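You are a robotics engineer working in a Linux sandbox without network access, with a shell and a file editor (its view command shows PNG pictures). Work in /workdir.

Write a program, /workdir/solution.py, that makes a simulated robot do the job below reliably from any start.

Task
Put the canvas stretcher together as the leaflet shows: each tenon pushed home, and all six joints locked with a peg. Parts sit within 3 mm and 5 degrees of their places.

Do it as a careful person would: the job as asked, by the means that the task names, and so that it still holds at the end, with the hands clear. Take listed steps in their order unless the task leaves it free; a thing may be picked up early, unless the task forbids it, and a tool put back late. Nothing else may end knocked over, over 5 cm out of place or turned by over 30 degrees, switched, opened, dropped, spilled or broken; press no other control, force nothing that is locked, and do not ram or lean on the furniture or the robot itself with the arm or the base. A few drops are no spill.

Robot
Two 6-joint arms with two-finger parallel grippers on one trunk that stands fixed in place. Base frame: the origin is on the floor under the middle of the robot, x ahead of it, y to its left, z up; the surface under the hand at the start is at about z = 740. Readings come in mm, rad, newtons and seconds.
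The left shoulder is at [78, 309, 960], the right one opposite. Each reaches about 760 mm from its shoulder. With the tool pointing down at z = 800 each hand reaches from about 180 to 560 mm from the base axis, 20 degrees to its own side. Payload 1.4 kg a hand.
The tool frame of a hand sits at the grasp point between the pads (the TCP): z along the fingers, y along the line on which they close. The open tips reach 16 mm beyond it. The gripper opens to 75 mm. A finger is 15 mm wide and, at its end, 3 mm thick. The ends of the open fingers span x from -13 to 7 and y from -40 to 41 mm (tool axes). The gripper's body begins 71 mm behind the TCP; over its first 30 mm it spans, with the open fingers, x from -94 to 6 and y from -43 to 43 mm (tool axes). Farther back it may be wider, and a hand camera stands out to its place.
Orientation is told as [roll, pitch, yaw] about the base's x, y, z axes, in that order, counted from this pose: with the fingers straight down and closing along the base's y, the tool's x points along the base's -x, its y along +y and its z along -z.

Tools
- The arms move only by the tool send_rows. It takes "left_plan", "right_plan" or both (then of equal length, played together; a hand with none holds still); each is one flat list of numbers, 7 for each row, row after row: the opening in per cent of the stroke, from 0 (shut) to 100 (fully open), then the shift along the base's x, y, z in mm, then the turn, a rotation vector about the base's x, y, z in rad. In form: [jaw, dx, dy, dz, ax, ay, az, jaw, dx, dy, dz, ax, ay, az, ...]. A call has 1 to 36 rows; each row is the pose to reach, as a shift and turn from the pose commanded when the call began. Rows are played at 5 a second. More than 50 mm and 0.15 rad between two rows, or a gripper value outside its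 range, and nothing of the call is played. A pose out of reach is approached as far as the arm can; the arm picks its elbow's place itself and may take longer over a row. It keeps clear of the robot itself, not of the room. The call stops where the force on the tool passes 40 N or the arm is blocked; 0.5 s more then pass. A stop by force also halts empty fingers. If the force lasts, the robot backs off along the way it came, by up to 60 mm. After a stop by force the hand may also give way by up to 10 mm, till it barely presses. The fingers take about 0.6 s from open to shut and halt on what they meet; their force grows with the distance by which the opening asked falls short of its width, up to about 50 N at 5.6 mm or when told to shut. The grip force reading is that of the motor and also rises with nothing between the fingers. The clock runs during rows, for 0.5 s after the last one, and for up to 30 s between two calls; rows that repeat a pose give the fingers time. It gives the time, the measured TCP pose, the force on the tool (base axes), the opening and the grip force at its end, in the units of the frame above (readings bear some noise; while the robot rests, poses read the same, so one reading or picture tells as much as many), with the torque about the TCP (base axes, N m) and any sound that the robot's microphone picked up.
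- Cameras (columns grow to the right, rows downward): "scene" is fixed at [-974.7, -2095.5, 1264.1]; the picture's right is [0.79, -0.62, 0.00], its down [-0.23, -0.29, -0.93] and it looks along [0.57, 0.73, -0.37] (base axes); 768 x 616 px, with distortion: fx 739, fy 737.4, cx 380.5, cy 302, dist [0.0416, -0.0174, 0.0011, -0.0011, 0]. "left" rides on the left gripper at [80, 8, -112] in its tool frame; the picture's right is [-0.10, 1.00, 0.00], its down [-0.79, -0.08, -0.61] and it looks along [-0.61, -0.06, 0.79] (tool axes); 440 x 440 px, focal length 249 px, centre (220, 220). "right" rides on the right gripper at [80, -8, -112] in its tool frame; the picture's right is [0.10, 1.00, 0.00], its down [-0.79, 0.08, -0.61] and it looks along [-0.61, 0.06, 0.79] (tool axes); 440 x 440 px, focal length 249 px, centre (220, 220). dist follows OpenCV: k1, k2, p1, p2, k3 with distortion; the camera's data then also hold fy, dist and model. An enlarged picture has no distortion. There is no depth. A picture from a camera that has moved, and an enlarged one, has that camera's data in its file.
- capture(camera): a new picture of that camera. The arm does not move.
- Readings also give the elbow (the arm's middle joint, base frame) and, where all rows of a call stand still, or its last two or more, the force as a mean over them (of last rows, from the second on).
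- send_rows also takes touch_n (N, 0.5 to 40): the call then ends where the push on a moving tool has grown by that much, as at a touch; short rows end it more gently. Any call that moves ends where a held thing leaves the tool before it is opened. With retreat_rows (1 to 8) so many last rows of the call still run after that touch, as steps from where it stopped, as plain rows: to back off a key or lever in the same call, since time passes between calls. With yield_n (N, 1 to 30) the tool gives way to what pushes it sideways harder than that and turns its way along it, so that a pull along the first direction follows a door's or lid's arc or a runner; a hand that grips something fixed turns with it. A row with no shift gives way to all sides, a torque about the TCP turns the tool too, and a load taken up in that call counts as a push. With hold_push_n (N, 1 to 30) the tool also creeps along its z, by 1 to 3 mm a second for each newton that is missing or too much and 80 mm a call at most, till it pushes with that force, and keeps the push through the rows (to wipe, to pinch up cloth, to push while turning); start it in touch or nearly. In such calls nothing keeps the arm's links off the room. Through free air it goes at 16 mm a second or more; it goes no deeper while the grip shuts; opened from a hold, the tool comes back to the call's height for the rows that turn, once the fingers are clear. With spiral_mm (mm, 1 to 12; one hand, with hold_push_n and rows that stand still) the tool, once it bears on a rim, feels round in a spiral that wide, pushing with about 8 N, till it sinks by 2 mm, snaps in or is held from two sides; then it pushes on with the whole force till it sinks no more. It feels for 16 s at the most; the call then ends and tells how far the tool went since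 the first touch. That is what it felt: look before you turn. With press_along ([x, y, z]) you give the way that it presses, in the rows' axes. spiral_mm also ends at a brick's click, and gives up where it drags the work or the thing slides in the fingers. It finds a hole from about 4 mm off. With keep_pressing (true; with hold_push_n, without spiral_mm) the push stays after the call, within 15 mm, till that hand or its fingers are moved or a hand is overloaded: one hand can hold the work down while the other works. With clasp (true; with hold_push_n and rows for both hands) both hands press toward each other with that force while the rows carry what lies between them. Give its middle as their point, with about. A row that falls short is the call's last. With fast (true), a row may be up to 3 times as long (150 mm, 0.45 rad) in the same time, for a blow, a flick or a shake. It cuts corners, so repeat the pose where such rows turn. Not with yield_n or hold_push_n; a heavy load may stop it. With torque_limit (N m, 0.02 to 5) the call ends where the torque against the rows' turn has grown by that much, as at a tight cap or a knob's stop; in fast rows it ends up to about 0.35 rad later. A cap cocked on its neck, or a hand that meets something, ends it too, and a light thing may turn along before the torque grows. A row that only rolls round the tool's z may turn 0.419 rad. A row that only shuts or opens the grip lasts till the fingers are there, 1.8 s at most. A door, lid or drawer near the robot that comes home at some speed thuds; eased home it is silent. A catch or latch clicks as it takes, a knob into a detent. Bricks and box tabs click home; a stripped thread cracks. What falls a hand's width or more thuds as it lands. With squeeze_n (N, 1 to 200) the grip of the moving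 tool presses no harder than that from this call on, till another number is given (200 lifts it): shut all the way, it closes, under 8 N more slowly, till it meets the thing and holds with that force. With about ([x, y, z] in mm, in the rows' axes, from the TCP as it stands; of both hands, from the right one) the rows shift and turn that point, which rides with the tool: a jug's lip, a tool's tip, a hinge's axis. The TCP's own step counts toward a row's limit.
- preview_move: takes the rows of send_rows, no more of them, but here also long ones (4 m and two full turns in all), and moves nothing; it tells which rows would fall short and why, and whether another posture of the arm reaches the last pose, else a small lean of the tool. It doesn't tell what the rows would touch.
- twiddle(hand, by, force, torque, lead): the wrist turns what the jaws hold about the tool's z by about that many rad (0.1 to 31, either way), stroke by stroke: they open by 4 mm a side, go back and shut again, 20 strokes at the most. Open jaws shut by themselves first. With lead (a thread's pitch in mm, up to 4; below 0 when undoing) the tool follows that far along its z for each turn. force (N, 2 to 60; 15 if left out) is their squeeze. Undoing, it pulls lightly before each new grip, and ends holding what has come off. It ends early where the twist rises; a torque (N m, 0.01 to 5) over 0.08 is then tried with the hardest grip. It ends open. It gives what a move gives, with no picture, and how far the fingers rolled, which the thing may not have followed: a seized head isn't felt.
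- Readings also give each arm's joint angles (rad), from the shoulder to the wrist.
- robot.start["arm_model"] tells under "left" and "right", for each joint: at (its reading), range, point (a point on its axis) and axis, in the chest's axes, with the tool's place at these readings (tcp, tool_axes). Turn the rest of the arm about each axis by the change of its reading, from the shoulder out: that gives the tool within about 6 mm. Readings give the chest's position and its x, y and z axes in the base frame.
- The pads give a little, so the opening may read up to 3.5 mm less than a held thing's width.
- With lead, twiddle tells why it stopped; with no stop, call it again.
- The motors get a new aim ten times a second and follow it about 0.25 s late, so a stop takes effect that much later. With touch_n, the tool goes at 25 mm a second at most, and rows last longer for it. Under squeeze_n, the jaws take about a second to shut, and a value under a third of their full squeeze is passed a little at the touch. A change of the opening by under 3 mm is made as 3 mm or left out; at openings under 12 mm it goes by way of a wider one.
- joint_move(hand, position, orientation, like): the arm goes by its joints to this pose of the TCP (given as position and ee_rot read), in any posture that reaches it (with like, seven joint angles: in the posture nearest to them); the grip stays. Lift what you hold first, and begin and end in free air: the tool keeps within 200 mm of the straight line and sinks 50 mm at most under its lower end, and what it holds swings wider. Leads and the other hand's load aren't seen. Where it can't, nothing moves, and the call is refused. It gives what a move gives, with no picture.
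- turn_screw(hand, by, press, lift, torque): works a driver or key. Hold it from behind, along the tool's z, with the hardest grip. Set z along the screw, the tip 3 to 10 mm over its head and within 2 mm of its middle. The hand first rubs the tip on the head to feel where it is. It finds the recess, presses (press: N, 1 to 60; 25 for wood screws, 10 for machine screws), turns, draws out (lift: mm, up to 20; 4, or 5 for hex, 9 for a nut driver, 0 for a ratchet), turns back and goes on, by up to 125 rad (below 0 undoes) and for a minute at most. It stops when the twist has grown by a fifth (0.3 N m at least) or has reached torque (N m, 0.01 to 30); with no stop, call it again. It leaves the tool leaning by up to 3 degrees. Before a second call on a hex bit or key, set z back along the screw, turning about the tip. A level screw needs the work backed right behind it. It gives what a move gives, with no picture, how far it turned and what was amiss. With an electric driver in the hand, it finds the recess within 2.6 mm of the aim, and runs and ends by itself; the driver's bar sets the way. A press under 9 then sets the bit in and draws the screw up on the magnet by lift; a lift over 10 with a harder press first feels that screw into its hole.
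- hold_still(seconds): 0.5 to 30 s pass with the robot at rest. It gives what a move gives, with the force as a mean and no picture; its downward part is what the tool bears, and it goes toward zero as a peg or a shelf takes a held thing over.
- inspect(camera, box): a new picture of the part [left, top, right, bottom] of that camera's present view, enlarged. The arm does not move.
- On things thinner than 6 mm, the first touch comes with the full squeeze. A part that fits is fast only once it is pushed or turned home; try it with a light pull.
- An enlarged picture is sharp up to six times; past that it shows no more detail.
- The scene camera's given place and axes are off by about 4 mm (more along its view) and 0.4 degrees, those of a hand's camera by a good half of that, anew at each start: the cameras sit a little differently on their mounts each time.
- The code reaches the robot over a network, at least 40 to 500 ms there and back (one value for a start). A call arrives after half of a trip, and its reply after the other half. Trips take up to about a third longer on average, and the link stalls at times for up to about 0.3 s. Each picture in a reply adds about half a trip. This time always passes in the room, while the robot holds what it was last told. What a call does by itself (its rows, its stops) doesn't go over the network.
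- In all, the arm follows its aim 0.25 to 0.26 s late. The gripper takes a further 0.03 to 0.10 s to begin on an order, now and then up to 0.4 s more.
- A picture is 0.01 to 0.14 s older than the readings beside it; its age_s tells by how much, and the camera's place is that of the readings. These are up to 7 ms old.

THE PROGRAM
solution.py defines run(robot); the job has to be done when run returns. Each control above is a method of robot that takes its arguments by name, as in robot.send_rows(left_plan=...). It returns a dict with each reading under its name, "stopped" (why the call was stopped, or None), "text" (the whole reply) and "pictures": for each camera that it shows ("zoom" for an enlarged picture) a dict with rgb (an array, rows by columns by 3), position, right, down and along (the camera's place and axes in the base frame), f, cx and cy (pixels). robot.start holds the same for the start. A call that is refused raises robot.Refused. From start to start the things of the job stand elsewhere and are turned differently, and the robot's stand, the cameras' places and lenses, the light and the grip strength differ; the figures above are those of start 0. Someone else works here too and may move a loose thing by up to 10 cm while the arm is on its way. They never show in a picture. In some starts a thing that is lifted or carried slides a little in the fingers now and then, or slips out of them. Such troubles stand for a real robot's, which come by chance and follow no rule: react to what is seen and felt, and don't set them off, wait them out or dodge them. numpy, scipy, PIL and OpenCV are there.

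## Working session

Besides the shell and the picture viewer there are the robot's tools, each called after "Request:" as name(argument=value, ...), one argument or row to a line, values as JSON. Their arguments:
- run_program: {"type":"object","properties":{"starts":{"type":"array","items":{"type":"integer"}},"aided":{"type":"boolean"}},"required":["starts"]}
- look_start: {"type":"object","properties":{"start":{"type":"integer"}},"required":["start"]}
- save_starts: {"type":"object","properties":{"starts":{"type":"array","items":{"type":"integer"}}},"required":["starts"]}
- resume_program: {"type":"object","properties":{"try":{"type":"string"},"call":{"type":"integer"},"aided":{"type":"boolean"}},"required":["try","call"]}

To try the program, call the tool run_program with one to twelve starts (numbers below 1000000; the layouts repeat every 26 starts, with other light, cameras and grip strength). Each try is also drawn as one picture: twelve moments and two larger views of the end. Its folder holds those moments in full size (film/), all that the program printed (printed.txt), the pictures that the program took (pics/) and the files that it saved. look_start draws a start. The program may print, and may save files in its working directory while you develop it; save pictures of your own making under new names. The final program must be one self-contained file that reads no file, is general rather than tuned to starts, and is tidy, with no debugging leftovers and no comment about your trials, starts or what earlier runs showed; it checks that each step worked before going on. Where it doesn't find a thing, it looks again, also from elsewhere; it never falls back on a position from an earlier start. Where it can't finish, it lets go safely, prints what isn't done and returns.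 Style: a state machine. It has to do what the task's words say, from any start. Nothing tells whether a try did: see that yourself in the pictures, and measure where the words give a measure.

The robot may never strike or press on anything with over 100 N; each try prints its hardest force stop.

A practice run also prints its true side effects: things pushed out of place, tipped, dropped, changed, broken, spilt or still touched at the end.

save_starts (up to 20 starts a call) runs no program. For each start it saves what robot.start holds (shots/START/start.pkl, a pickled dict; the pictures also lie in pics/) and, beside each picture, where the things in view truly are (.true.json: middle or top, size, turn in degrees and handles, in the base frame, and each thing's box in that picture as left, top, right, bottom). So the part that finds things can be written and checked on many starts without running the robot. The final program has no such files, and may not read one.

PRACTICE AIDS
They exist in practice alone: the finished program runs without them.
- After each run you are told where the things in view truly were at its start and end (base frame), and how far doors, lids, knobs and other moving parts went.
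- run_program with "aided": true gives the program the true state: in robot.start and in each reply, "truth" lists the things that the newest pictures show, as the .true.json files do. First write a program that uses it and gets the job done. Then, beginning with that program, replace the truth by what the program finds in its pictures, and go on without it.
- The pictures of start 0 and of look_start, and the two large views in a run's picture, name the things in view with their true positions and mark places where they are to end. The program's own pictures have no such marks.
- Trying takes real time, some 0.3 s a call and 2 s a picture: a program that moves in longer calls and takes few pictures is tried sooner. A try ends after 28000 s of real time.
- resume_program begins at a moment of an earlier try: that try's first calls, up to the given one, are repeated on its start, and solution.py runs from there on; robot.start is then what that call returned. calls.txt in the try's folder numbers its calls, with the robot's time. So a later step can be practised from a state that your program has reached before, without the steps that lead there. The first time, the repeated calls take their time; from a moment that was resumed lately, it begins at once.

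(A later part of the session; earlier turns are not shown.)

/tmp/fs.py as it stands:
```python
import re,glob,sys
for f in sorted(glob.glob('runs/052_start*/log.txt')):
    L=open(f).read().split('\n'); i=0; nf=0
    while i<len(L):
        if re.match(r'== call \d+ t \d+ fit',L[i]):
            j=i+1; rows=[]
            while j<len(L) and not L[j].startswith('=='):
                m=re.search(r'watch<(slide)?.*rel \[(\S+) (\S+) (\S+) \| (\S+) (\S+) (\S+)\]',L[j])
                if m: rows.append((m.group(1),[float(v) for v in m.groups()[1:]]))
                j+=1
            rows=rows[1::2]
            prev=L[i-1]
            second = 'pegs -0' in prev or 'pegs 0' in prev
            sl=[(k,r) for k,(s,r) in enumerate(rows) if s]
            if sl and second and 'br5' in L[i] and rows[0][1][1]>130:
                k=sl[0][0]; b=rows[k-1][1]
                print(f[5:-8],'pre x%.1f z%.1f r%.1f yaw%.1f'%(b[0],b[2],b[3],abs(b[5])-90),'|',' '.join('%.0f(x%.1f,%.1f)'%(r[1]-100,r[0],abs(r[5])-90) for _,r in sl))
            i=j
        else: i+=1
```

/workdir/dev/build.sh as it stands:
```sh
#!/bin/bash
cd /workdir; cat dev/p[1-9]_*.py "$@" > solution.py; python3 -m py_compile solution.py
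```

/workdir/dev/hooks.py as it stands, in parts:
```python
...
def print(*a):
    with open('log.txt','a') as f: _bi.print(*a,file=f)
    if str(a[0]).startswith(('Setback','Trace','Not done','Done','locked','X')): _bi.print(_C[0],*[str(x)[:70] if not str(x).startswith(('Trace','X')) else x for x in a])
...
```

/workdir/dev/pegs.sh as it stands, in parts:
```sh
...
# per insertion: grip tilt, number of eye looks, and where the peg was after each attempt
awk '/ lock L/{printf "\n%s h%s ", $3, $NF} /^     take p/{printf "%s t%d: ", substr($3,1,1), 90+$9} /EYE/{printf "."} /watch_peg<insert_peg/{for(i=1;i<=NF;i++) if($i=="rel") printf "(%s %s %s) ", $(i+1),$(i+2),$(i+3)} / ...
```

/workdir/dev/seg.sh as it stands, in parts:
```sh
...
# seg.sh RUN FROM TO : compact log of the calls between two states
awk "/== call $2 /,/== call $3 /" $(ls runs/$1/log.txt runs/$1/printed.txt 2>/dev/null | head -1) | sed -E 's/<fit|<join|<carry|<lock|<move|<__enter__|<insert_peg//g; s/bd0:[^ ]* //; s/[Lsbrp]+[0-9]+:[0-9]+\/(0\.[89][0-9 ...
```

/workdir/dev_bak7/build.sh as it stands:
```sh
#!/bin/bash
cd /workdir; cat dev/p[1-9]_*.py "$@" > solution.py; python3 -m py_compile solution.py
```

View /workdir/runs/052_start50221/film.png

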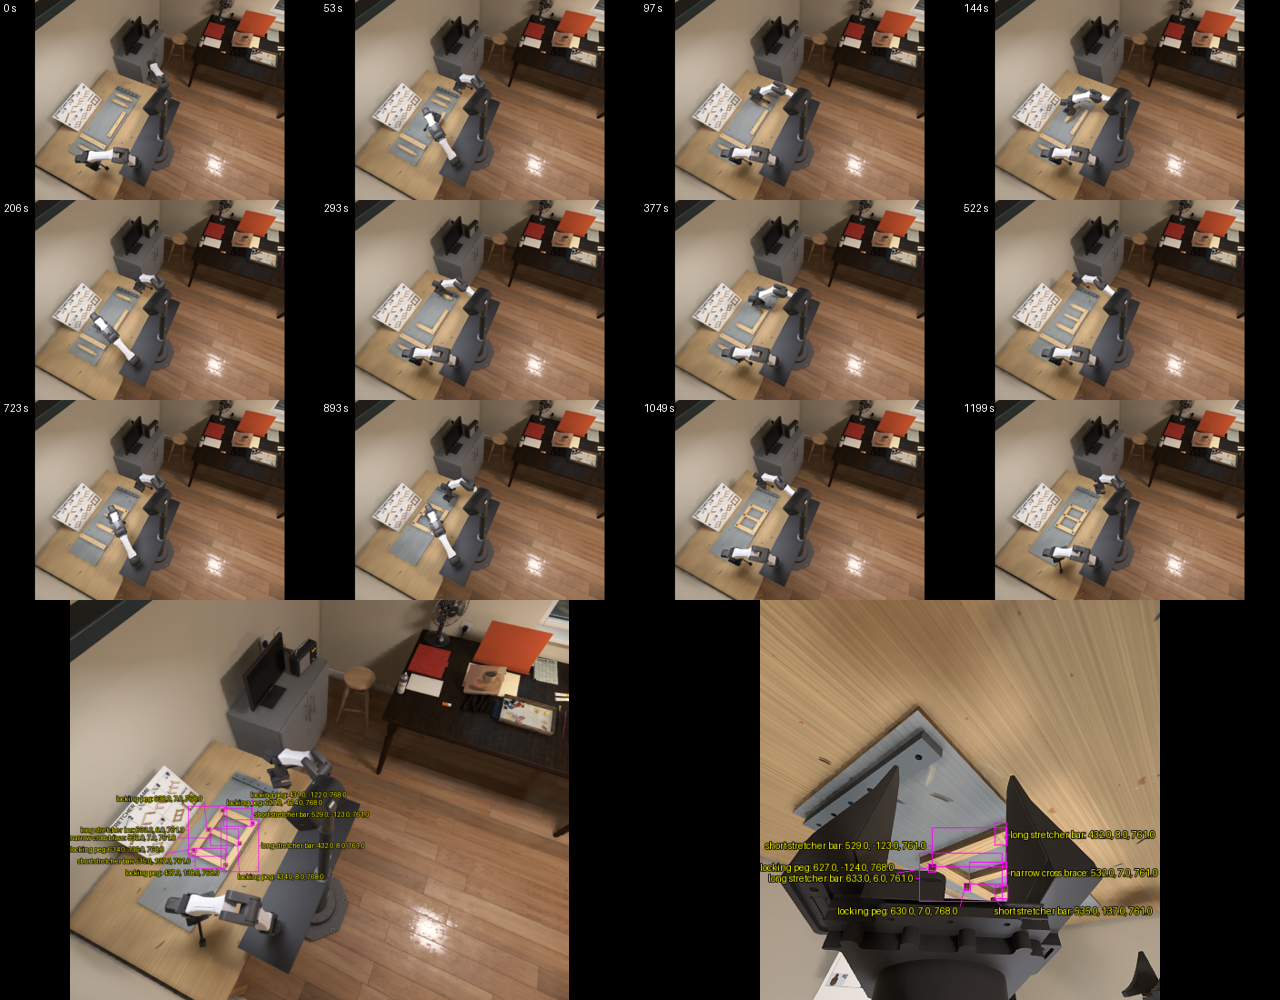

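```bash
cd /workdir && rm -rf dev_bak8 && cp -r dev dev_bak8 && dev/build.sh && python3 dev/lint.py && cp solution.py cand2.py; sed -n '/def join/,/# -------- pegging/p' dev/p6_skills.py; sed -n 106,334p dev/p2_vision.py
```

```text
undefined set()
used once []
attrs? ['Refused', '_replace', 'as_matrix', 'as_rotvec', 'capture', 'choice', 'default_rng', 'from_euler', 'from_matrix', 'hold', 'query', 'send_rows', 'stop']
long [] lines 1942
    def join(self, grip, member, bar, index):
        """Slides a member along the board into a mortise, in a light grip that lets it line up by itself."""
        world, kit = self.world, self.kit
        body, flip = kit.body(member, bar), facing(member, bar)
        arm, beside = grip.arm, [part for part in kit.body(bar) if part not in body]

        def tool(gap, aside=0.0):
            return seat(bar.pose, index, gap) @ flat(0, aside, -0.7) @ flip @ inverse(member.T)

        def watch(pushed=0.2):
            world.loosen(beside, spread(2.5 * pushed, 1.2 * pushed), bar.place)
            for unit in kit.units():
                if unit[0] in beside:
                    world.loosen(unit, spread(0.7 * pushed, 0.2 * pushed))
            self.slipped(arm, 0.2 + pushed / 2)
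            kit.tighten(member)
            for eye in (arm.other, arm):
                self.look(eye, [bar, member])
            return kit.gap(member, bar, index)

        def push(gaps, force, aside=0.0):
            rise = np.clip((min(TENON, gaps[0] + 1) - gaps) / 6 + (np.arange(len(gaps)) - 12).clip(0) / 4, 0, 1)
            forces = np.outer(0.4 * FLAT_ON + force * rise, -bar.pose[:3, 1]) - FLAT_ON * UP
            arm.creep([tool(gap, aside) for gap in gaps], forces)
            return watch(1)

        def push_home(gap, force):
            return push(np.r_[np.linspace(gap, 0, 12), np.zeros(8)], force)

        def enter(aside):
            self.servo(arm, lambda: tool(TENON + 6, aside), watch, 1.3, tries=3)
            gap = push(np.linspace(TENON + 5, TENON - 10, 16), 2, aside)
            return push_home(gap, 2.5) if gap < TENON - 4 else gap

        def draw_back(gap):
            """Pulls, and turns against any skew meanwhile, since that wedges tenons like a drawer."""
            skew, arm.sag = step_between(tool(gap), arm.pose), np.zeros(6)
            poses = [nudged(tool(back), -1.5 * skew) for back in np.linspace(gap, TENON + 6, 14)]
            arm.creep(poses, [2 * bar.pose[:3, 1]] * 14)
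            return watch(1)

        self.take(grip, body, LIGHT)
        with self.holding_down(arm.other, bar, index):
            gap = watch(1)
            gap = push_home(gap, 2.5) if gap < JAMMED else gap
            for aside in (0, -1.3, 1.3, -2.6, 2.6, 0):
                gap = enter(aside) if gap > TENON else gap
                if gap < JAMMED:
                    break
                gap = draw_back(gap) if gap < TENON + 3 else gap
            else:
                arm.ease_off()
                raise Setback(f"the {member.kind} does not go into its mortise")
            for force in (3, 4, 5):
                gap = push_home(gap, force) if 0.6 < gap < JAMMED else gap
            arm.ease_off()
            self.let_go(arm)
        self.withdraw(arm)

    # -------- pegging

def unclipped(rgb):
    """Gives overexposed wood, whose red and green are cut off, its colour back."""
    rgb = rgb.astype(np.float32)
    green, blue = rgb[..., 1:2], rgb[..., 2:]
    wood = np.minimum(blue + 3.5 * (rgb - blue), blue * np.float32([1.7, 1.4, 1]))
    return rgb + ((green - 242) / 10).clip(0, 1) * (wood - rgb).clip(0)


class Picture:
    def __init__(self, data, plain_f, hidden):
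        """The hand's own body and the convex pieces in hidden (camera frame) are masked."""
        self.rgb, self.f = data["rgb"], data["f"]
        self.centre = np.array([data["cx"], data["cy"]]) - 0.5
        self.zoom = self.f / plain_f
        self.size = np.array(self.rgb.shape[1::-1])
        soft = cv2.GaussianBlur(unclipped(self.rgb), (0, 0), 0.7)
        logs = np.log(soft + 14)
        # warmth, redness, brightness, and warmth as a plain difference
        self.channels = np.dstack([logs[..., 0] - logs[..., 2], logs[..., 0] - logs[..., 1],
                                   np.log(soft @ np.float32([0.3, 0.5, 0.2]) + 30), (soft[..., 0] - soft[..., 2]) / 255])
        self.glare = np.percentile(self.channels[..., 2], 99) - 0.2     # wood brighter than this may have lost its colour
        mask = np.ones(self.rgb.shape[:2], np.uint8)
        mask[max(0, int(self.centre[1] + 0.31 * self.f)):] = 0
        for hull in hidden:
            front, behind = hull[hull[:, 2] > 10], hull[hull[:, 2] <= 10]
            cuts = [a + (b - a) * (a[2] - 10) / (a[2] - b[2]) for a, b in product(front, behind)]
            if len(front):
                pixels = self.project(np.vstack([front, *cuts])).clip(-2e4, 2e4)
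                cv2.fillConvexPoly(mask, cv2.convexHull(pixels.astype(np.int32)), 0)
        self.free = cv2.distanceTransform(mask, cv2.DIST_L2, 3) > 2 + 2.5 * self.zoom

    def project(self, points):
        return points[..., :2] / np.maximum(points[..., 2:], 1e-3) * self.f + self.centre

    def rays(self, pixels):
        return np.c_[(pixels - self.centre) / self.f, np.ones(len(pixels))]

    def shows(self, pixels, margin=3):
        inside = ((pixels > margin) & (pixels < self.size - 1 - margin)).all(-1)
        index = np.where(inside[..., None], pixels, 0).round().astype(int)
        return inside & self.free[index[..., 1], index[..., 0]]

    def sample(self, pixels):
        return cv2.remap(self.channels, pixels.clip(-10, 1e4).astype(np.float32), None, cv2.INTER_LINEAR,
                         borderMode=cv2.BORDER_REPLICATE)

    def red_spots(self):
        """The pixels at which something has the colour of a peg, the clearest first."""
        red = self.channels[..., 1] - 0.4 * self.channels[..., 0]
        red = (cv2.GaussianBlur(red, (0, 0), 2.5) - cv2.GaussianBlur(red, (0, 0), 20)) * self.free
        rows, columns = np.nonzero((red > 0.035) & (red == cv2.dilate(red, np.ones((15, 15)))))
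        return np.c_[columns, rows][np.argsort(-red[rows, columns])]


def cast(items, rays):
    """For each ray: depth, index and stuff of the first item (shape, pose) it meets, and whether on a top face."""
    depth, who = np.full(len(rays), 1e5), np.full(len(rays), -1)
    stuff, top = np.full(len(rays), BENCH), np.zeros(len(rays), bool)
    for index, (shape, T) in enumerate(items):
        d, o = rays @ T[:3, :3], inverse(T)[:3, 3]
        d = np.where(np.abs(d) < 1e-9, 1e-9, d).T
        for block in shape.blocks:
            t1, t2 = (block.middle - block.half - o)[:, None] / d, (block.middle + block.half - o)[:, None] / d
            near, far = np.minimum(t1, t2), np.maximum(t1, t2)
            if block.stuff == PEG:
                a = d[1] ** 2 + d[2] ** 2
                b = o[1:] @ d[1:] / a
                root = np.sqrt(np.maximum(b * b - (o[1:] @ o[1:] - block.half[1] ** 2) / a, 0))
                near[1:], far[1:] = -b - root, -b + root
            enter = near.max(0)
            hit = (enter < far.min(0)) & (enter > 0) & (enter < depth)
            depth[hit], who[hit], top[hit], stuff[hit] = enter[hit], index, (near[2] == enter)[hit], block.stuff
    return depth, who, np.where((stuff == GREY) & ~top, BENCH, stuff), top     # the board's sides are wooden


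class Edges:
    """The edge points of the used items (shape, pose in the camera) that a picture should show, and where it does."""

    def __init__(self, picture, items, reach, used):
        columns = []
        for index, (shape, T) in enumerate(items):
            points, runs, on_hole = shape.outline(picture, T)
            seen = apply(T, points)
            keep = (seen[:, 2] > 20) & picture.shows(picture.project(seen)) & used[index]
            columns.append([a[keep] for a in (np.full(len(seen), index), points, seen, runs @ T[:3, :3].T, on_hole,
                                              on_hole | (runs[:, 0] == 0))])
        owner, points, seen, runs, on_hole, across = (np.concatenate(column) for column in zip(*columns))
        pixels = picture.project(seen)
        along = picture.project(seen + runs / 2) - picture.project(seen - runs / 2)
        length = np.linalg.norm(along, axis=1) + 1e-9
        normal = along[:, ::-1] * [-1, 1] / length[:, None]
        aside = normal * np.maximum(1.2, 0.7 * picture.f / seen[:, 2:])
        depth = cast(items, picture.rays(pixels))[0]
        _, who1, stuff1, top1 = cast(items, picture.rays(pixels + aside))
        _, who2, stuff2, top2 = cast(items, picture.rays(pixels - aside))
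        on_peg = np.array([isinstance(shape, PegShape) for shape, _ in items])[owner]
        grey1, grey2 = np.isin(stuff1, (GREY, RACK)), np.isin(stuff2, (GREY, RACK))
        peg1, peg2, wood1, wood2 = stuff1 == PEG, stuff2 == PEG, stuff1 == WOOD, stuff2 == WOOD
        grazing = -seen @ items[0][1][:3, 2] < 0.35 * np.linalg.norm(seen, axis=1)
        before_leaflet = grazing & (points[:, 0] > BOARD_HALF[0] - 1) & (grey1 != grey2)
        sort, flip, weight = np.full(len(owner), -1), np.zeros(len(owner), bool), np.minimum(1, length / 5)
        for case, name, flipped, share in (
                (grey1 != grey2, WARM, grey1, np.where((wood1 & ~top1) | (wood2 & ~top2), 0.15, 1)),
                (wood1 & wood2 & (top1 != top2) & (np.where(top1, who1, who2) == owner) & (points[:, 2] > 8),
                 BRIGHT, top2, 1),
                (grey1 & grey2 & ((stuff1 != stuff2) | (top1 != top2)) & (points[:, 2] > 1), PLAIN, False, 0.3),
                (before_leaflet, PLAIN, False, 0.3),
                ((peg1 != peg2) & ~grey1 & ~grey2, RED, peg2, 1),
                (on_hole & (who1 == who2) & top1 & top2, HOLE, False, 1.5)):
            sort, flip = np.where(case, name, sort), np.where(case, flipped, flip)
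            weight = np.where(case, weight * share, weight)
        keep = ((sort >= 0) & (depth > seen[:, 2] - np.where(on_peg, 3, 0.5)) & ((who1 == owner) | (who2 == owner))
                & (on_peg | ~(peg1 | peg2)) & (on_hole == (sort == HOLE)))
        across &= sort != BRIGHT
        self.owner, self.points, self.sort, self.weight, self.across, self.pixels, self.normal = (
            a[keep] for a in (owner, points, sort, weight, across, pixels, np.where(flip[:, None], -normal, normal)))
        self.found, self.miss = np.zeros(keep.sum(), bool), np.zeros(keep.sum())
        if keep.any():
            self.match(picture, reach)

    def match(self, picture, reach):
        """Moves each point along its normal onto the nearest strong edge of its sort."""
        step = max(0.5, reach / 24)
        span = max(1 if step > 0.9 else 2, round(picture.zoom ** 0.5 / step))
        count = int(np.ceil(reach / step)) + 2 * span
        offsets = np.arange(-count, count + 1) * step
        trace = self.pixels[:, None] + offsets[:, None] * self.normal[:, None]
        side = self.normal[:, None, ::-1] * [1, -1]
        values = (picture.sample(trace) + picture.sample(trace + side) + picture.sample(trace - side)) / 3
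        near, far = values[:, 3 * span:-span] - values[:, span:-3 * span], values[:, 4 * span:] - values[:, :-4 * span]
        glaring = ((values[:, 4 * span:, 2] - picture.glare) / 0.08).clip(0, 1) * (1 + 2 * far[..., 0]).clip(0, 1)
        warm = np.maximum((far[..., 0] / 0.25).clip(0, 1) * (near[..., 0] + 3 * near[..., 3]) / 2, glaring * near[..., 2])
        red = (far[..., 1] / 0.1).clip(0, 1) * (2 * near[..., 1] - near[..., 2])
        score = np.select([self.sort[:, None] == sort for sort in (WARM, RED, PLAIN)],
                          [warm, red, 1.5 * np.abs(near[..., 2])], near[..., 2])
        score = score.clip(0) * picture.shows(trace[:, 2 * span:-2 * span], 1)
        offsets, before, here, after = offsets[2 * span + 1:-2 * span - 1], score[:, :-2], score[:, 1:-1], score[:, 2:]
        peak = (here >= before) & (here > after) & (here > 0.06)
        best = np.arange(len(here)), (np.sqrt(here) * peak * np.exp(-0.5 * (offsets / reach) ** 2)).argmax(1)
        bend = np.minimum(before[best] - 2 * here[best] + after[best], -1e-9)
        self.found = peak[best]
        self.miss = (offsets[best[1]] + step * 0.5 * (before[best] - after[best]) / bend) * self.found
        self.pixels = self.pixels + self.miss[:, None] * self.normal


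class TopView:
    """A picture laid onto a level plane over the bench, to search it for footprints."""

    CELL = 3.0
    XS, YS = np.arange(180, 860, CELL), np.arange(-640, 700, CELL)

    def __init__(self, picture, camera, height, items):
        pixels = picture.project(apply(inverse(camera), self.grid(height)))
        self.shown, self.warmth = picture.shows(pixels), picture.sample(pixels)[..., 0]
        self.on_board = np.zeros_like(self.shown)
        self.on_board[self.shown] = cast(items, picture.rays(pixels[self.shown]))[2] == GREY

    @classmethod
    def grid(cls, height):
        return np.stack(np.broadcast_arrays(cls.XS[:, None], cls.YS[None], height), -1)

    def grey(self):
        """1 where the grey of the board shows, -1 where wood does, else 0."""
        low, high = np.percentile(self.warmth[self.shown], (8, 85))
        return np.where(self.warmth < (low + high) / 2, 1.0, -1.0) * self.shown

    def wood(self):
        """1 where wood shows on the board that no known part accounts for, -1 where the board is bare, else 0."""
        if not self.on_board.any():
            return np.zeros(self.shown.shape)
        return np.where(self.warmth > np.percentile(self.warmth[self.on_board], 30) + 0.25, 1.0, -1.0) * self.on_board

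    def best_places(self, evidence, footprint, yaws):
        """Where a footprint (rectangles given by their corners) covers most evidence and has least round it."""
        half = int(np.linalg.norm(footprint[..., :2], axis=-1).max() / self.CELL) + 9
        found = []
        for yaw in yaws:
            inside = np.zeros((2 * half + 1, 2 * half + 1), np.uint8)
            for corners in apply(flat(yaw=yaw), footprint):
                cv2.fillConvexPoly(inside, (corners[:, 1::-1] / self.CELL + half).round().astype(np.int32), 1)
            gap = cv2.distanceTransform(1 - inside, cv2.DIST_L2, 3) * self.CELL
            score = cv2.filter2D(evidence.astype(np.float32), -1, np.float32(inside - 1.0 * ((gap > 6) & (gap < 22))),
                                 borderType=cv2.BORDER_CONSTANT) / inside.sum()
            for _ in range(2):
                i, j = np.unravel_index(score.argmax(), score.shape)
                found.append((score[i, j], flat(self.XS[i], self.YS[j], 0, yaw)))
                cv2.circle(score, (int(j), int(i)), 15, -1, -1)
        places = []
        for score, T in sorted(found, key=lambda item: -item[0]):
            if score > 0.15 and all(distance(T, other) > 40 for other in places):
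                places.append(T)
        return places[:3]


class Relief:
    """How high the bench and the parts on it are, place by place."""

    def __init__(self, parts):
        into_eye = inverse(pose(TOOL_DOWN, (550, 0, 2e4)))
        grid = apply(into_eye, TopView.grid(BAR_Z))
        depth = cast([(part.shape, into_eye @ part.pose) for part in parts], (grid / grid[..., 2:]).reshape(-1, 3))[0]
        self.heights = cv2.erode(np.maximum(2e4 - depth, BENCH_TOP).reshape(grid.shape[:2]), np.ones((3, 3)))

    def under(self, points):
        cells = ((points[..., :2] - (TopView.XS[0], TopView.YS[0])) / TopView.CELL).round().astype(int)
        return self.heights[cells[..., 0].clip(0, len(TopView.XS) - 1), cells[..., 1].clip(0, len(TopView.YS) - 1)]


class StrayEdges:
    """The edges in a picture that no known part accounts for, each as a complex number of twice its direction."""

    def __init__(self, picture, camera, explained):
        self.picture, self.camera = picture, camera
        down, right = np.gradient(picture.channels[..., [0, 2]], axis=(0, 1))
        square, free = ((down - 1j * right) ** 2).sum(-1), picture.free.astype(np.uint8)
        for pixel in explained.round().astype(int):
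            cv2.circle(free, tuple(pixel), 2, 0, -1)
        self.field = square / (np.abs(square) + 0.04 ** 2) * free

    def support(self, points, runs, blur):
        """How well the picture shows edges that run so at these points, from -1 to 1."""
        start, end = (self.picture.project(apply(inverse(self.camera), p)) for p in (points, points + runs))
        field = np.pad(gaussian_filter(self.field, blur), 1)
        u, v = np.moveaxis((start + 1).round().clip(0, len(field) - 1).astype(int), -1, 0)
        square = ((end - start) @ (1, 1j)) ** 2
        return (field[v, u] * square.conj()).real / (np.abs(square) + 1e-9)
```

```bash
cd /workdir && dev/build.sh dev/dbg.py dev/hooks.py; python3 -c "
print([60008+r+26*7*i for i,r in enumerate((0,1,4,7,8,9,11,12,13,14,16,17))])"
```

```text
[60008, 60191, 60376, 60561, 60744, 60927, 61111, 61294, 61477, 61660, 61844, 62027]
```

Request:
run_program(
  starts=[60008,60191,60376,60561,60744,60927,61111,61294,61477,61660,61844,62027],
)

```text
start 60008: the program ran to its end; ended at 1448 s after 644 calls; force stops 0; side effects: none; picture: runs/057_start60008/film.png
truly, at the start (base frame, mm): long stretcher bar middle [450.0, 69.0, 761.0], turned -91.0 degrees; long stretcher bar middle [570.0, 322.0, 761.0], turned 179.0 degrees; short stretcher bar middle [560.0, -158.0, 761.0], turned -91.0 degrees; short stretcher bar middle [559.0, -243.0, 761.0], turned -91.0 degrees; narrow cross brace middle [572.0, 412.0, 761.0], turned -91.0 degrees
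truly, at the end (base frame, mm): long stretcher bar middle [629.0, -3.0, 761.0], turned 88.0 degrees; long stretcher bar middle [428.0, -1.0, 761.0], turned -92.0 degrees; short stretcher bar middle [525.0, -132.0, 761.0], turned -91.0 degrees; short stretcher bar middle [532.0, 128.0, 761.0], turned 89.0 degrees; narrow cross brace middle [529.0, -2.0, 761.0], turned 89.0 degrees; locking peg middle [623.0, -132.0, 768.0], turned 103.0 degrees; locking peg middle [627.0, -3.0, 768.0], turned 100.0 degrees; locking peg middle [631.0, 127.0, 768.0], turned 87.0 degrees; stretcher work board middle [565.0, 67.0, 755.0], turned -91.0 degrees
37 Setback: the long bar is not where it was
644 Done: all six joints are closed and locked.

start 60191: the program ran to its end; ended at 1343 s after 659 calls; force stops 0; side effects: none; picture: runs/057_start60191/film.png
truly, at the start (base frame, mm): long stretcher bar middle [451.0, 43.0, 761.0], turned -92.0 degrees; long stretcher bar middle [574.0, 294.0, 761.0], turned 178.0 degrees; short stretcher bar middle [560.0, -185.0, 761.0], turned -92.0 degrees; short stretcher bar middle [557.0, -270.0, 761.0], turned -92.0 degrees; narrow cross brace middle [576.0, 384.0, 761.0], turned -92.0 degrees; locking peg middle [430.0, -347.0, 768.0], turned -92.0 degrees; locking peg middle [530.0, -350.0, 768.0], turned -92.0 degrees; locking peg middle [630.0, -352.0, 768.0], turned -92.0 degrees; locking peg middle [680.0, -354.0, 768.0], turned -92.0 degrees
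truly, at the end (base frame, mm): long stretcher bar middle [639.0, -6.0, 761.0], turned 89.0 degrees; long stretcher bar middle [438.0, -5.0, 761.0], turned -91.0 degrees; short stretcher bar middle [536.0, -135.0, 761.0], turned -90.0 degrees; short stretcher bar middle [540.0, 124.0, 761.0], turned 90.0 degrees; narrow cross brace middle [539.0, -6.0, 761.0], turned 90.0 degrees; locking peg middle [635.0, -136.0, 768.0], turned 123.0 degrees; locking peg middle [637.0, -6.0, 768.0], turned 78.0 degrees; locking peg middle [438.0, -135.0, 768.0], turned -92.0 degrees; locking peg middle [638.0, 123.0, 768.0], turned 100.0 degrees
18 Setback: the long bar is not where it was
659 Done: all six joints are closed and locked.

start 60376: the program ran to its end; ended at 1328 s after 668 calls; force stops 0; side effects: none; picture: runs/057_start60376/film.png
truly, at the start (base frame, mm): long stretcher bar middle [451.0, 84.0, 761.0], turned -92.0 degrees; long stretcher bar middle [575.0, 335.0, 761.0], turned 178.0 degrees; short stretcher bar middle [559.0, -145.0, 761.0], turned -92.0 degrees; short stretcher bar middle [556.0, -230.0, 761.0], turned -92.0 degrees; narrow cross brace middle [578.0, 425.0, 761.0], turned -92.0 degrees; locking peg middle [428.0, -306.0, 768.0], turned -92.0 degrees; locking peg middle [478.0, -307.0, 768.0], turned -92.0 degrees; locking peg middle [528.0, -309.0, 768.0], turned -92.0 degrees; locking peg middle [578.0, -311.0, 768.0], turned -92.0 degrees; locking peg middle [628.0, -312.0, 768.0], turned -92.0 degrees; locking peg middle [678.0, -314.0, 768.0], turned -92.0 degrees
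truly, at the end (base frame, mm): long stretcher bar middle [636.0, -6.0, 761.0], turned 89.0 degrees; long stretcher bar middle [435.0, -5.0, 761.0], turned -91.0 degrees; short stretcher bar middle [532.0, -136.0, 761.0], turned -90.0 degrees; short stretcher bar middle [538.0, 124.0, 761.0], turned 90.0 degrees; narrow cross brace middle [536.0, -6.0, 761.0], turned 90.0 degrees; locking peg middle [631.0, -136.0, 768.0], turned 123.0 degrees; locking peg middle [634.0, -6.0, 768.0], turned 78.0 degrees; locking peg middle [434.0, -135.0, 768.0], turned -92.0 degrees; locking peg middle [637.0, 123.0, 768.0], turned 78.0 degrees; stretcher work board middle [566.0, 80.0, 755.0], turned -92.0 degrees
142 Setback: stopped in row 5 (right hand): the held thing left the tool; the comma
668 Done: all six joints are closed and locked.

start 60561: the program ran to its end; ended at 1272 s after 650 calls; force stops 0; side effects: none; picture: runs/057_start60561/film.png
truly, at the start (base frame, mm): long stretcher bar middle [446.0, 44.0, 761.0], turned -92.0 degrees; long stretcher bar middle [570.0, 295.0, 761.0], turned 178.0 degrees; short stretcher bar middle [553.0, -185.0, 761.0], turned -92.0 degrees; short stretcher bar middle [550.0, -270.0, 761.0], turned -92.0 degrees; narrow cross brace middle [573.0, 385.0, 761.0], turned -92.0 degrees; locking peg middle [622.0, -352.0, 768.0], turned -92.0 degrees; locking peg middle [672.0, -354.0, 768.0], turned -92.0 degrees
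truly, at the end (base frame, mm): long stretcher bar middle [635.0, -12.0, 761.0], turned 87.0 degrees; long stretcher bar middle [434.0, -5.0, 761.0], turned -93.0 degrees; short stretcher bar middle [528.0, -138.0, 761.0], turned -92.0 degrees; short stretcher bar middle [541.0, 121.0, 761.0], turned 88.0 degrees; narrow cross brace middle [535.0, -8.0, 761.0], turned 88.0 degrees; locking peg middle [626.0, -141.0, 768.0], turned 121.0 degrees; locking peg middle [633.0, -12.0, 768.0], turned 76.0 degrees; locking peg middle [430.0, -135.0, 768.0], turned -97.0 degrees; locking peg middle [639.0, 118.0, 768.0], turned 76.0 degrees
18 Setback: the long bar is not where it was
70 Setback: stopped in row 5 (left hand): the held thing left the tool; the comman
650 Done: all six joints are closed and locked.

start 60744: the program ran to its end; ended at 1188 s after 625 calls; force stops 0; side effects: none; picture: runs/057_start60744/film.png
truly, at the start (base frame, mm): long stretcher bar middle [446.0, 83.0, 761.0], turned -91.0 degrees; long stretcher bar middle [567.0, 336.0, 761.0], turned 179.0 degrees; short stretcher bar middle [556.0, -144.0, 761.0], turned -91.0 degrees; short stretcher bar middle [554.0, -229.0, 761.0], turned -91.0 degrees; narrow cross brace middle [569.0, 426.0, 761.0], turned -91.0 degrees
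truly, at the end (base frame, mm): long stretcher bar middle [631.0, -10.0, 761.0], turned 89.0 degrees; long stretcher bar middle [430.0, -8.0, 761.0], turned -91.0 degrees; short stretcher bar middle [528.0, -139.0, 761.0], turned -91.0 degrees; short stretcher bar middle [533.0, 121.0, 761.0], turned 89.0 degrees; narrow cross brace middle [531.0, -9.0, 761.0], turned 89.0 degrees; locking peg middle [626.0, -140.0, 768.0], turned 101.0 degrees; locking peg middle [629.0, -10.0, 768.0], turned 100.0 degrees; locking peg middle [430.0, -138.0, 768.0], turned -91.0 degrees; locking peg middle [631.0, 120.0, 768.0], turned 82.0 degrees; stretcher work board middle [561.0, 81.0, 755.0], turned -91.0 degrees
625 Done: all six joints are closed and locked.

start 60927: the program ran to its end; ended at 1350 s after 639 calls; force stops 0; side effects: none; picture: runs/057_start60927/film.png
truly, at the start (base frame, mm): long stretcher bar middle [447.0, 66.0, 761.0], turned -92.0 degrees; long stretcher bar middle [570.0, 317.0, 761.0], turned 178.0 degrees; short stretcher bar middle [555.0, -163.0, 761.0], turned -92.0 degrees; short stretcher bar middle [553.0, -248.0, 761.0], turned -92.0 degrees; narrow cross brace middle [573.0, 407.0, 761.0], turned -92.0 degrees; locking peg middle [425.0, -324.0, 768.0], turned -92.0 degrees; locking peg middle [475.0, -326.0, 768.0], turned -92.0 degrees; locking peg middle [525.0, -327.0, 768.0], turned -92.0 degrees; locking peg middle [575.0, -329.0, 768.0], turned -92.0 degrees; locking peg middle [625.0, -330.0, 768.0], turned -92.0 degrees; locking peg middle [675.0, -332.0, 768.0], turned -92.0 degrees
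truly, at the end (base frame, mm): long stretcher bar middle [636.0, -13.0, 761.0], turned 89.0 degrees; long stretcher bar middle [435.0, -12.0, 761.0], turned -91.0 degrees; short stretcher bar middle [533.0, -143.0, 761.0], turned -90.0 degrees; short stretcher bar middle [537.0, 117.0, 761.0], turned 90.0 degrees; narrow cross brace middle [536.0, -13.0, 761.0], turned 90.0 degrees; locking peg middle [632.0, -143.0, 768.0], turned 123.0 degrees; locking peg middle [439.0, 118.0, 768.0], turned -62.0 degrees; locking peg middle [634.0, -13.0, 768.0], turned 101.0 degrees; locking peg middle [437.0, -13.0, 768.0], turned -91.0 degrees; locking peg middle [435.0, -143.0, 768.0], turned -91.0 degrees; locking peg middle [635.0, 116.0, 768.0], turned 78.0 degrees; stretcher work board middle [562.0, 62.0, 755.0], turned -92.0 degrees
56 Setback: the short bar is not where it was
639 Done: all six joints are closed and locked.

start 61111: the program ran to its end; ended at 1471 s after 749 calls; force stops 0; side effects: none; picture: runs/057_start61111/film.png
truly, at the start (base frame, mm): long stretcher bar middle [453.0, 41.0, 761.0], turned -90.0 degrees; long stretcher bar middle [568.0, 296.0, 761.0], turned -180.0 degrees; short stretcher bar middle [569.0, -184.0, 761.0], turned -90.0 degrees; short stretcher bar middle [569.0, -269.0, 761.0], turned -90.0 degrees; narrow cross brace middle [568.0, 386.0, 761.0], turned -90.0 degrees; locking peg middle [594.0, -349.0, 768.0], turned -90.0 degrees; locking peg middle [644.0, -349.0, 768.0], turned -90.0 degrees; locking peg middle [694.0, -349.0, 768.0], turned -90.0 degrees
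truly, at the end (base frame, mm): long stretcher bar middle [635.0, -11.0, 761.0], turned 88.0 degrees; long stretcher bar middle [434.0, -8.0, 761.0], turned -92.0 degrees; short stretcher bar middle [531.0, -140.0, 761.0], turned -91.0 degrees; short stretcher bar middle [538.0, 120.0, 761.0], turned 89.0 degrees; narrow cross brace middle [535.0, -10.0, 761.0], turned 89.0 degrees; locking peg middle [629.0, -141.0, 768.0], turned 100.0 degrees; locking peg middle [633.0, -11.0, 768.0], turned 78.0 degrees; locking peg middle [433.0, -138.0, 768.0], turned -89.0 degrees; locking peg middle [637.0, 119.0, 768.0], turned 100.0 degrees; stretcher work board middle [568.0, 41.0, 755.0], turned -90.0 degrees
369 Setback: a peg does not go in
749 Done: all six joints are closed and locked.

start 61294: the program ran to its end; ended at 1276 s after 686 calls; force stops 0; side effects: none; picture: runs/057_start61294/film.png
truly, at the start (base frame, mm): long stretcher bar middle [448.0, 53.0, 761.0], turned -91.0 degrees; long stretcher bar middle [566.0, 306.0, 761.0], turned 179.0 degrees; short stretcher bar middle [560.0, -174.0, 761.0], turned -91.0 degrees; short stretcher bar middle [559.0, -259.0, 761.0], turned -91.0 degrees; narrow cross brace middle [568.0, 396.0, 761.0], turned -91.0 degrees; locking peg middle [433.0, -337.0, 768.0], turned -91.0 degrees; locking peg middle [483.0, -338.0, 768.0], turned -91.0 degrees; locking peg middle [533.0, -338.0, 768.0], turned -91.0 degrees; locking peg middle [583.0, -339.0, 768.0], turned -91.0 degrees; locking peg middle [633.0, -340.0, 768.0], turned -91.0 degrees; locking peg middle [683.0, -340.0, 768.0], turned -91.0 degrees
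truly, at the end (base frame, mm): long stretcher bar middle [638.0, -5.0, 761.0], turned 90.0 degrees; long stretcher bar middle [437.0, -9.0, 761.0], turned -90.0 degrees; short stretcher bar middle [537.0, -137.0, 761.0], turned -89.0 degrees; short stretcher bar middle [538.0, 123.0, 761.0], turned 91.0 degrees; narrow cross brace middle [538.0, -7.0, 761.0], turned 91.0 degrees; locking peg middle [635.0, -135.0, 768.0], turned 79.0 degrees; locking peg middle [636.0, -6.0, 768.0], turned 79.0 degrees; locking peg middle [440.0, -9.0, 768.0], turned -91.0 degrees; locking peg middle [439.0, -139.0, 768.0], turned -91.0 degrees; locking peg middle [636.0, 124.0, 768.0], turned 100.0 degrees; stretcher work board middle [563.0, 51.0, 755.0], turned -91.0 degrees
686 Done: all six joints are closed and locked.

start 61477: the program ran to its end; ended at 1278 s after 658 calls; force stops 0; side effects: none; picture: runs/057_start61477/film.png
truly, at the start (base frame, mm): long stretcher bar middle [454.0, 39.0, 761.0], turned -91.0 degrees; long stretcher bar middle [574.0, 292.0, 761.0], turned 179.0 degrees; short stretcher bar middle [564.0, -188.0, 761.0], turned -91.0 degrees; short stretcher bar middle [562.0, -273.0, 761.0], turned -91.0 degrees; narrow cross brace middle [576.0, 382.0, 761.0], turned -91.0 degrees; locking peg middle [436.0, -351.0, 768.0], turned -91.0 degrees; locking peg middle [486.0, -352.0, 768.0], turned -91.0 degrees; locking peg middle [536.0, -353.0, 768.0], turned -91.0 degrees; locking peg middle [586.0, -354.0, 768.0], turned -91.0 degrees; locking peg middle [636.0, -355.0, 768.0], turned -91.0 degrees; locking peg middle [686.0, -356.0, 768.0], turned -91.0 degrees
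truly, at the end (base frame, mm): long stretcher bar middle [641.0, -9.0, 761.0], turned 89.0 degrees; long stretcher bar middle [440.0, -9.0, 761.0], turned -91.0 degrees; short stretcher bar middle [539.0, -139.0, 761.0], turned -90.0 degrees; short stretcher bar middle [541.0, 121.0, 761.0], turned 90.0 degrees; narrow cross brace middle [541.0, -9.0, 761.0], turned 90.0 degrees; locking peg middle [637.0, -139.0, 768.0], turned 100.0 degrees; locking peg middle [443.0, 121.0, 768.0], turned -61.0 degrees; locking peg middle [639.0, -9.0, 768.0], turned 101.0 degrees; locking peg middle [442.0, -10.0, 768.0], turned -91.0 degrees; locking peg middle [441.0, -140.0, 768.0], turned -91.0 degrees; locking peg middle [640.0, 121.0, 768.0], turned 81.0 degrees
419 Setback: stopped in row 5 (left hand): the held thing left the tool; the comman
658 Done: all six joints are closed and locked.

start 61660: the program ran to its end; ended at 1234 s after 655 calls; force stops 0; side effects: none; picture: runs/057_start61660/film.png
truly, at the start (base frame, mm): long stretcher bar middle [457.0, 46.0, 761.0], turned -92.0 degrees; long stretcher bar middle [579.0, 298.0, 761.0], turned 178.0 degrees; short stretcher bar middle [566.0, -182.0, 761.0], turned -92.0 degrees; short stretcher bar middle [563.0, -267.0, 761.0], turned -92.0 degrees; narrow cross brace middle [582.0, 388.0, 761.0], turned -92.0 degrees; locking peg middle [536.0, -346.0, 768.0], turned -92.0 degrees; locking peg middle [586.0, -348.0, 768.0], turned -92.0 degrees; locking peg middle [636.0, -349.0, 768.0], turned -92.0 degrees; locking peg middle [686.0, -351.0, 768.0], turned -92.0 degrees; stretcher work board middle [572.0, 43.0, 755.0], turned -92.0 degrees
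truly, at the end (base frame, mm): long stretcher bar middle [632.0, -15.0, 761.0], turned 87.0 degrees; long stretcher bar middle [431.0, -7.0, 761.0], turned -93.0 degrees; short stretcher bar middle [524.0, -141.0, 761.0], turned -92.0 degrees; short stretcher bar middle [539.0, 119.0, 761.0], turned 88.0 degrees; narrow cross brace middle [531.0, -11.0, 761.0], turned 88.0 degrees; locking peg middle [622.0, -144.0, 768.0], turned 121.0 degrees; locking peg middle [630.0, -14.0, 768.0], turned 98.0 degrees; locking peg middle [426.0, -137.0, 768.0], turned -91.0 degrees; locking peg middle [637.0, 115.0, 768.0], turned 87.0 degrees
655 Done: all six joints are closed and locked.

start 61844: the program ran to its end; ended at 1464 s after 663 calls; force stops 1, the hardest at 40 N; side effects: none; picture: runs/057_start61844/film.png
truly, at the start (base frame, mm): long stretcher bar middle [441.0, 35.0, 761.0], turned -91.0 degrees; long stretcher bar middle [560.0, 289.0, 761.0], turned 179.0 degrees; short stretcher bar middle [553.0, -191.0, 761.0], turned -91.0 degrees; short stretcher bar middle [552.0, -276.0, 761.0], turned -91.0 degrees; narrow cross brace middle [561.0, 379.0, 761.0], turned -91.0 degrees; locking peg middle [426.0, -355.0, 768.0], turned -91.0 degrees; locking peg middle [476.0, -355.0, 768.0], turned -91.0 degrees; locking peg middle [526.0, -356.0, 768.0], turned -91.0 degrees; locking peg middle [576.0, -357.0, 768.0], turned -91.0 degrees; locking peg middle [626.0, -357.0, 768.0], turned -91.0 degrees; locking peg middle [676.0, -358.0, 768.0], turned -91.0 degrees
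truly, at the end (base frame, mm): long stretcher bar middle [629.0, 5.0, 761.0], turned 91.0 degrees; long stretcher bar middle [428.0, 4.0, 761.0], turned -90.0 degrees; short stretcher bar middle [529.0, -126.0, 761.0], turned -90.0 degrees; short stretcher bar middle [527.0, 134.0, 761.0], turned 90.0 degrees; narrow cross brace middle [529.0, 4.0, 761.0], turned 90.0 degrees; locking peg middle [627.0, -125.0, 768.0], turned 80.0 degrees; locking peg middle [626.0, 5.0, 768.0], turned 102.0 degrees; locking peg middle [431.0, -126.0, 768.0], turned -94.0 degrees; locking peg middle [625.0, 134.0, 768.0], turned 80.0 degrees
169 Setback: left hand out of reach, approached as far as the arm can: row 13 (row 
663 Done: all six joints are closed and locked.

start 62027: the program ran to its end; ended at 1277 s after 686 calls; force stops 0; side effects: none; picture: runs/057_start62027/film.png
truly, at the start (base frame, mm): long stretcher bar middle [446.0, 27.0, 761.0], turned -90.0 degrees; long stretcher bar middle [561.0, 282.0, 761.0], turned -180.0 degrees; short stretcher bar middle [561.0, -198.0, 761.0], turned -90.0 degrees; short stretcher bar middle [561.0, -283.0, 761.0], turned -90.0 degrees; narrow cross brace middle [561.0, 372.0, 761.0], turned -90.0 degrees; locking peg middle [436.0, -363.0, 768.0], turned -90.0 degrees; locking peg middle [486.0, -363.0, 768.0], turned -90.0 degrees; locking peg middle [536.0, -363.0, 768.0], turned -90.0 degrees; locking peg middle [586.0, -363.0, 768.0], turned -90.0 degrees; locking peg middle [636.0, -363.0, 768.0], turned -90.0 degrees; locking peg middle [686.0, -363.0, 768.0], turned -90.0 degrees; stretcher work board middle [561.0, 27.0, 755.0], turned -90.0 degrees
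truly, at the end (base frame, mm): long stretcher bar middle [636.0, -2.0, 761.0], turned 91.0 degrees; long stretcher bar middle [435.0, -8.0, 761.0], turned -89.0 degrees; short stretcher bar middle [537.0, -135.0, 761.0], turned -88.0 degrees; short stretcher bar middle [533.0, 125.0, 761.0], turned 92.0 degrees; narrow cross brace middle [535.0, -5.0, 761.0], turned 92.0 degrees; locking peg middle [635.0, -132.0, 768.0], turned 102.0 degrees; locking peg middle [633.0, -3.0, 768.0], turned 80.0 degrees; locking peg middle [437.0, -8.0, 768.0], turned -89.0 degrees; locking peg middle [438.0, -138.0, 768.0], turned -89.0 degrees; locking peg middle [632.0, 128.0, 768.0], turned 97.0 degrees
686 Done: all six joints are closed and locked.
```

```bash
cd /workdir; sed -i "s#runs/052_start\*#runs/057_start*#" /tmp/fs.py; python3 /tmp/fs.py | cut -d'|' -f2 | sed -E 's/\([^)]*\)//g' | tr '\n' ';'; echo; grep -n "STOP" runs/057_start61844/log.txt | cut -c1-200; grep -B14 -A22 "^Setback" runs/057_start61844/log.txt | cut -c1-260
```

```text
113:   STOP stopped in row 20 (left hand): the force on the tool passed its limit at 40 N (the readings are from after the stop); the commanded pose is now the measured one
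  63 R take<join<fit s3:83/0.99(27/1.0)
     gap 39.7 in hand [-53.8 -2.0 12.4 | 180.0 16.2 179.8]
  64 L holding_down<__enter__<join<fit L1:89/1.00(11/1.0)
  65 L holding_down<__enter__ L1:91/1.00(12/1.0)
  66 L watch<join<fit L1:88/1.00(13/1.0) s3:61/0.98(10/1.0) rel [133.2 147.6 -0.6 | -0.1 0.2 90.3] F [-0.8  0.5 15.5]
  67 R watch<join<fit L1:52/1.00(11/1.0) s3:85/0.99(28/1.0) rel [131.5 147.4 -0.5 | -0.0 0.3 90.3] F [-1.8 -0.1 -0.3]
  68 L watch<enter L1:88/1.00(13/1.0) s3:62/1.00(8/1.0) rel [130.1 136.7 0.4 | -0.2 0.4 90.0] F [-1.   0.9 16.2]
  69 R watch<enter L1:87/1.00(40/1.0) s3:82/0.99(25/1.0) rel [130.8 136.8 0.2 | -0.2 0.4 89.9] F [-0.4 -0.6  0.4]
  70 L watch<enter L1:89/1.00(13/1.0) s3:59/1.00(9/1.0) rel [130.0 138.0 -0.5 | 0.1 0.3 90.0] F [-0.3  0.9 16. ]
  71 R watch<enter L1:86/1.00(39/1.0) s3:81/0.98(25/1.0) rel [129.0 137.8 -0.4 | 0.1 0.2 90.0] F [-1.  -0.4  0.4]
  72 L watch<push<enter<join L1:89/1.00(13/1.0) s3:60/1.00(4/1.0) rel [128.3 114.9 -0.1 | 0.1 0.2 90.5] F [-0.6 -0.1 16.3]
  73 R watch<push<enter<join L1:124/1.00(41/1.0) s3:40/0.99(1/0.7) rel [129.5 115.0 -0.5 | 0.1 0.2 90.4] F [3.3 0.7 3.4]
   STOP stopped in row 20 (left hand): the force on the tool passed its limit at 40 N (the readings are from after the stop); the commanded pose is now the measured one
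   TEXT ['left hand out of reach, approached as far as the arm can: row 13 (row 13: the arm would meet the other arm; short by 4.0 mm and 0.017 rad)']
Setback: left hand out of reach, approached as far as the arm can: row 13 (row 13: the arm would meet the other arm; short by 4.0 mm and 0.017 rad)
== call 169 t 389 recover
== call 172 t 394 choose L1[428.7 -1.3 761.0 | -0.0 -0.0 -92.6] gaps 0.8 - 0.5 pegs - - -
== call 172 t 394 lay br5[567.4 364.8 761.0 | 0.0 0.0 178.1] [572.6 -7.8 761.0 | -0.0 0.0 -2.6]
== call 172 t 394 move br5+0[567.4 364.8 761.0 | 0.0 0.0 178.1] left hold [0.0 0.0 10.5 | 180.0 40.0 -0.0] -> [572.6 -7.8 761.0 | 0.0 -0.0 177.4]
     take br5 left [0.0 0.0 10.5 | 180.0 40.0 -0.0]
  74 L take<carry<move br5:78/1.00(12/1.0)
  75 L take bd0:48/0.85(11/0.4) br5:94/1.00(9/1.0)
  76 L take br5:100/0.95(27/0.8)
  77 L take<carry<move br5:86/0.97(27/0.9)
     gap 27.2 in hand [0.3 0.5 11.8 | 179.8 39.9 -0.3]
  78 L check_hold<_c<carry<move br5:84/0.98(27/1.0)
  79 L check_hold<_c<carry<move br5:82/0.97(27/0.9)
   SORTED OUT, lost: []
  80 L set_down<move bd0:19/0.79(19/0.8) br5:79/0.98(21/0.9)
  81 L set_down<move br5:77/1.00(7/1.0)
== call 192 t 438 choose L1[428.5 -1.2 761.0 | -0.0 -0.0 -92.5] gaps 2.6 - 3.5 pegs - - -
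== call 192 t 438 fit br5[574.4 -8.1 761.0 | 0.0 0.0 177.3] L1[428.5 -1.2 761.0 | -0.0 -0.0 -92.5] 1
     take br5 right [55.0 -0.0 10.5 | 180.0 28.0 -0.0]
  82 R take<join<fit br5:114/1.00(27/1.0)
  83 R take bd0:13/0.71(13/0.7) br5:99/0.99(26/1.0)
  84 R take bd0:14/0.69(14/0.7) br5:94/0.99(26/1.0)
  85 R take bd0:12/0.47(12/0.5) br5:81/0.99(23/1.0)
```

```bash
cd /workdir && grep -B34 -A3 "^Setback" runs/057_start61111/log.txt | sed -E 's/bd0:[^ ]* //; s/watch_peg<watch//; s/<insert_peg//' | cut -c1-150
```

```text
  140 R watch_peg<drive_peg<lock L1:86/0.95(0/0.0) p8:10/1.00(2/1.0) rel [-0.1 1.3 9.2 ^ -0.0 0.6] F [-0.2 -0.2  3.5]
== call 321 t 630 choose L1[433.4 0.2 761.0 | -0.0 -0.0 -88.1] gaps 3.3 0.5 0.7 pegs - 0.2 -0.0
== call 321 t 630 check_peg L1[433.4 0.2 761.0 | -0.0 -0.0 -88.1] 1
  141 R measure_peg<_m2<check_peg L1:168/0.97(0/0.0) p8:16/1.00(5/1.0) rel [0.0 1.9 8.7 ^ -0.0 0.0] F [0.9 0.6 0.1]
  142 R measure_peg<_m2<check_peg L1:60/1.00(0/0.0) p8:39/1.00(11/1.0) rel [-0.0 2.0 8.1 ^ -0.0 -0.0] F [0.9 0.6 0.1]
     peg height -0.9
== call 325 t 638 choose L1[433.4 0.6 761.0 | -0.0 -0.0 -88.1] gaps 3.0 0.4 0.0 pegs - -0.9 0.0
== call 325 t 638 lock L1[433.4 0.6 761.0 | -0.0 -0.0 -88.1] 0
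     take p6 right [19.5 0.0 7.0 | 180.0 -62.0 180.0]
  143 R take<take_peg<lock p6:16/1.00(5/1.0)
  144 R take p6:17/1.00(6/1.0)
  145 R take p6:18/1.00(6/1.0)
  146 R take<take_peg<lock 
     gap 14.4 in hand [19.9 -1.0 7.7 | -179.7 -62.0 179.6]
  147 R check_hold<_c<lift_peg<lock p6:11/1.00(5/1.0)
  148 L insert_peg<lock 
  149 R check_hold<_c<lock p6:13/1.00(5/1.0)
  150 R  L1:125/0.93(46/1.0) p6:32/0.97(12/1.0) rel [-130.4 1.3 44.0 ^ -0.1 -0.2] F [-1.2 -1.4 -0.1]
  151 L watch  EYE [-130.0 0.2 44.8 ^ -0.2 0.0] 21/1.00
  152 R  L1:123/0.84(46/1.0) p6:33/1.00(12/1.0) rel [-130.5 2.7 33.4 ^ 0.1 -0.1] F [-1.  -0.6 -0.3]
  153 L watch  EYE [-130.6 2.8 33.4 ^ 0.0 -0.0] 18/1.00
  154 R  L1:94/0.79(25/1.0) p6:33/0.93(12/0.9) rel [-128.6 0.2 26.7 ^ -0.3 0.0] F [ 4.7  7.1 -0.8]
  155 L watch L1:90/0.77(17/1.0) EYE [-128.7 0.1 26.8 ^ -0.4 0.1] 18/0.96
  156 R  L1:122/0.84(46/1.0) p6:33/1.00(12/1.0) rel [-128.8 2.2 32.9 ^ 0.0 -0.3] F [ 0.9  0.1 -0.3]
  157 L watch  EYE [-128.9 2.5 32.8 ^ 0.0 -0.3] 19/1.00
  158 R  L1:113/0.80(39/1.0) p6:32/0.97(12/1.0) rel [-128.9 1.6 30.1 ^ 0.1 0.1] F [-1.8 -2.6 -1. ]
  159 L watch  EYE [-128.9 1.7 30.1 ^ 0.1 0.1] 18/1.00
        servo failed [0.26 1.1  1.86] [-0.07 -0.15  0.16] sag [0.35 1.02 1.75]
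  160 R watch_peg<lock L1:95/0.85(28/1.0) p6:22/1.00(6/1.0) rel [-130.6 2.7 19.5 ^ 0.4 -0.3] F [2.3 2.1 1.1]
  161 R watch_peg<drive_peg<lock L1:82/0.71(19/1.0) p6:22/1.00(6/1.0) rel [-130.2 2.4 19.6 ^ 0.2 -0.1] F [-1.2 -1.   5.6]
  162 R watch_peg<drive_peg<lock L1:85/0.73(19/1.0) p6:23/1.00(6/1.0) rel [-130.0 2.1 19.9 ^ 0.3 -0.1] F [ 0.1 -0.7  8.6]
  163 R watch_peg<drive_peg<lock L1:84/0.72(19/1.0) p6:23/1.00(6/1.0) rel [-129.9 1.8 20.1 ^ 0.2 -0.0] F [-2.4 -4.9 13.4]
  164 R watch_peg<drive_peg<lock L1:81/0.71(19/1.0) p6:23/1.00(6/1.0) rel [-129.9 1.9 20.1 ^ 0.1 0.1] F [-1.  -1.9 18.1]
  165 R watch_peg<drive_peg<lock L1:83/0.74(19/1.0) p6:22/1.00(6/1.0) rel [-129.7 2.0 20.2 ^ 0.3 -0.1] F [-1.6 -0.7 21.1]
Setback: a peg does not go in
== call 369 t 719 recover
  166 L insert_peg<rack_peg<free<recover 
  167 R check_hold<_c<rack_peg p6:10/1.00(5/1.0)
```

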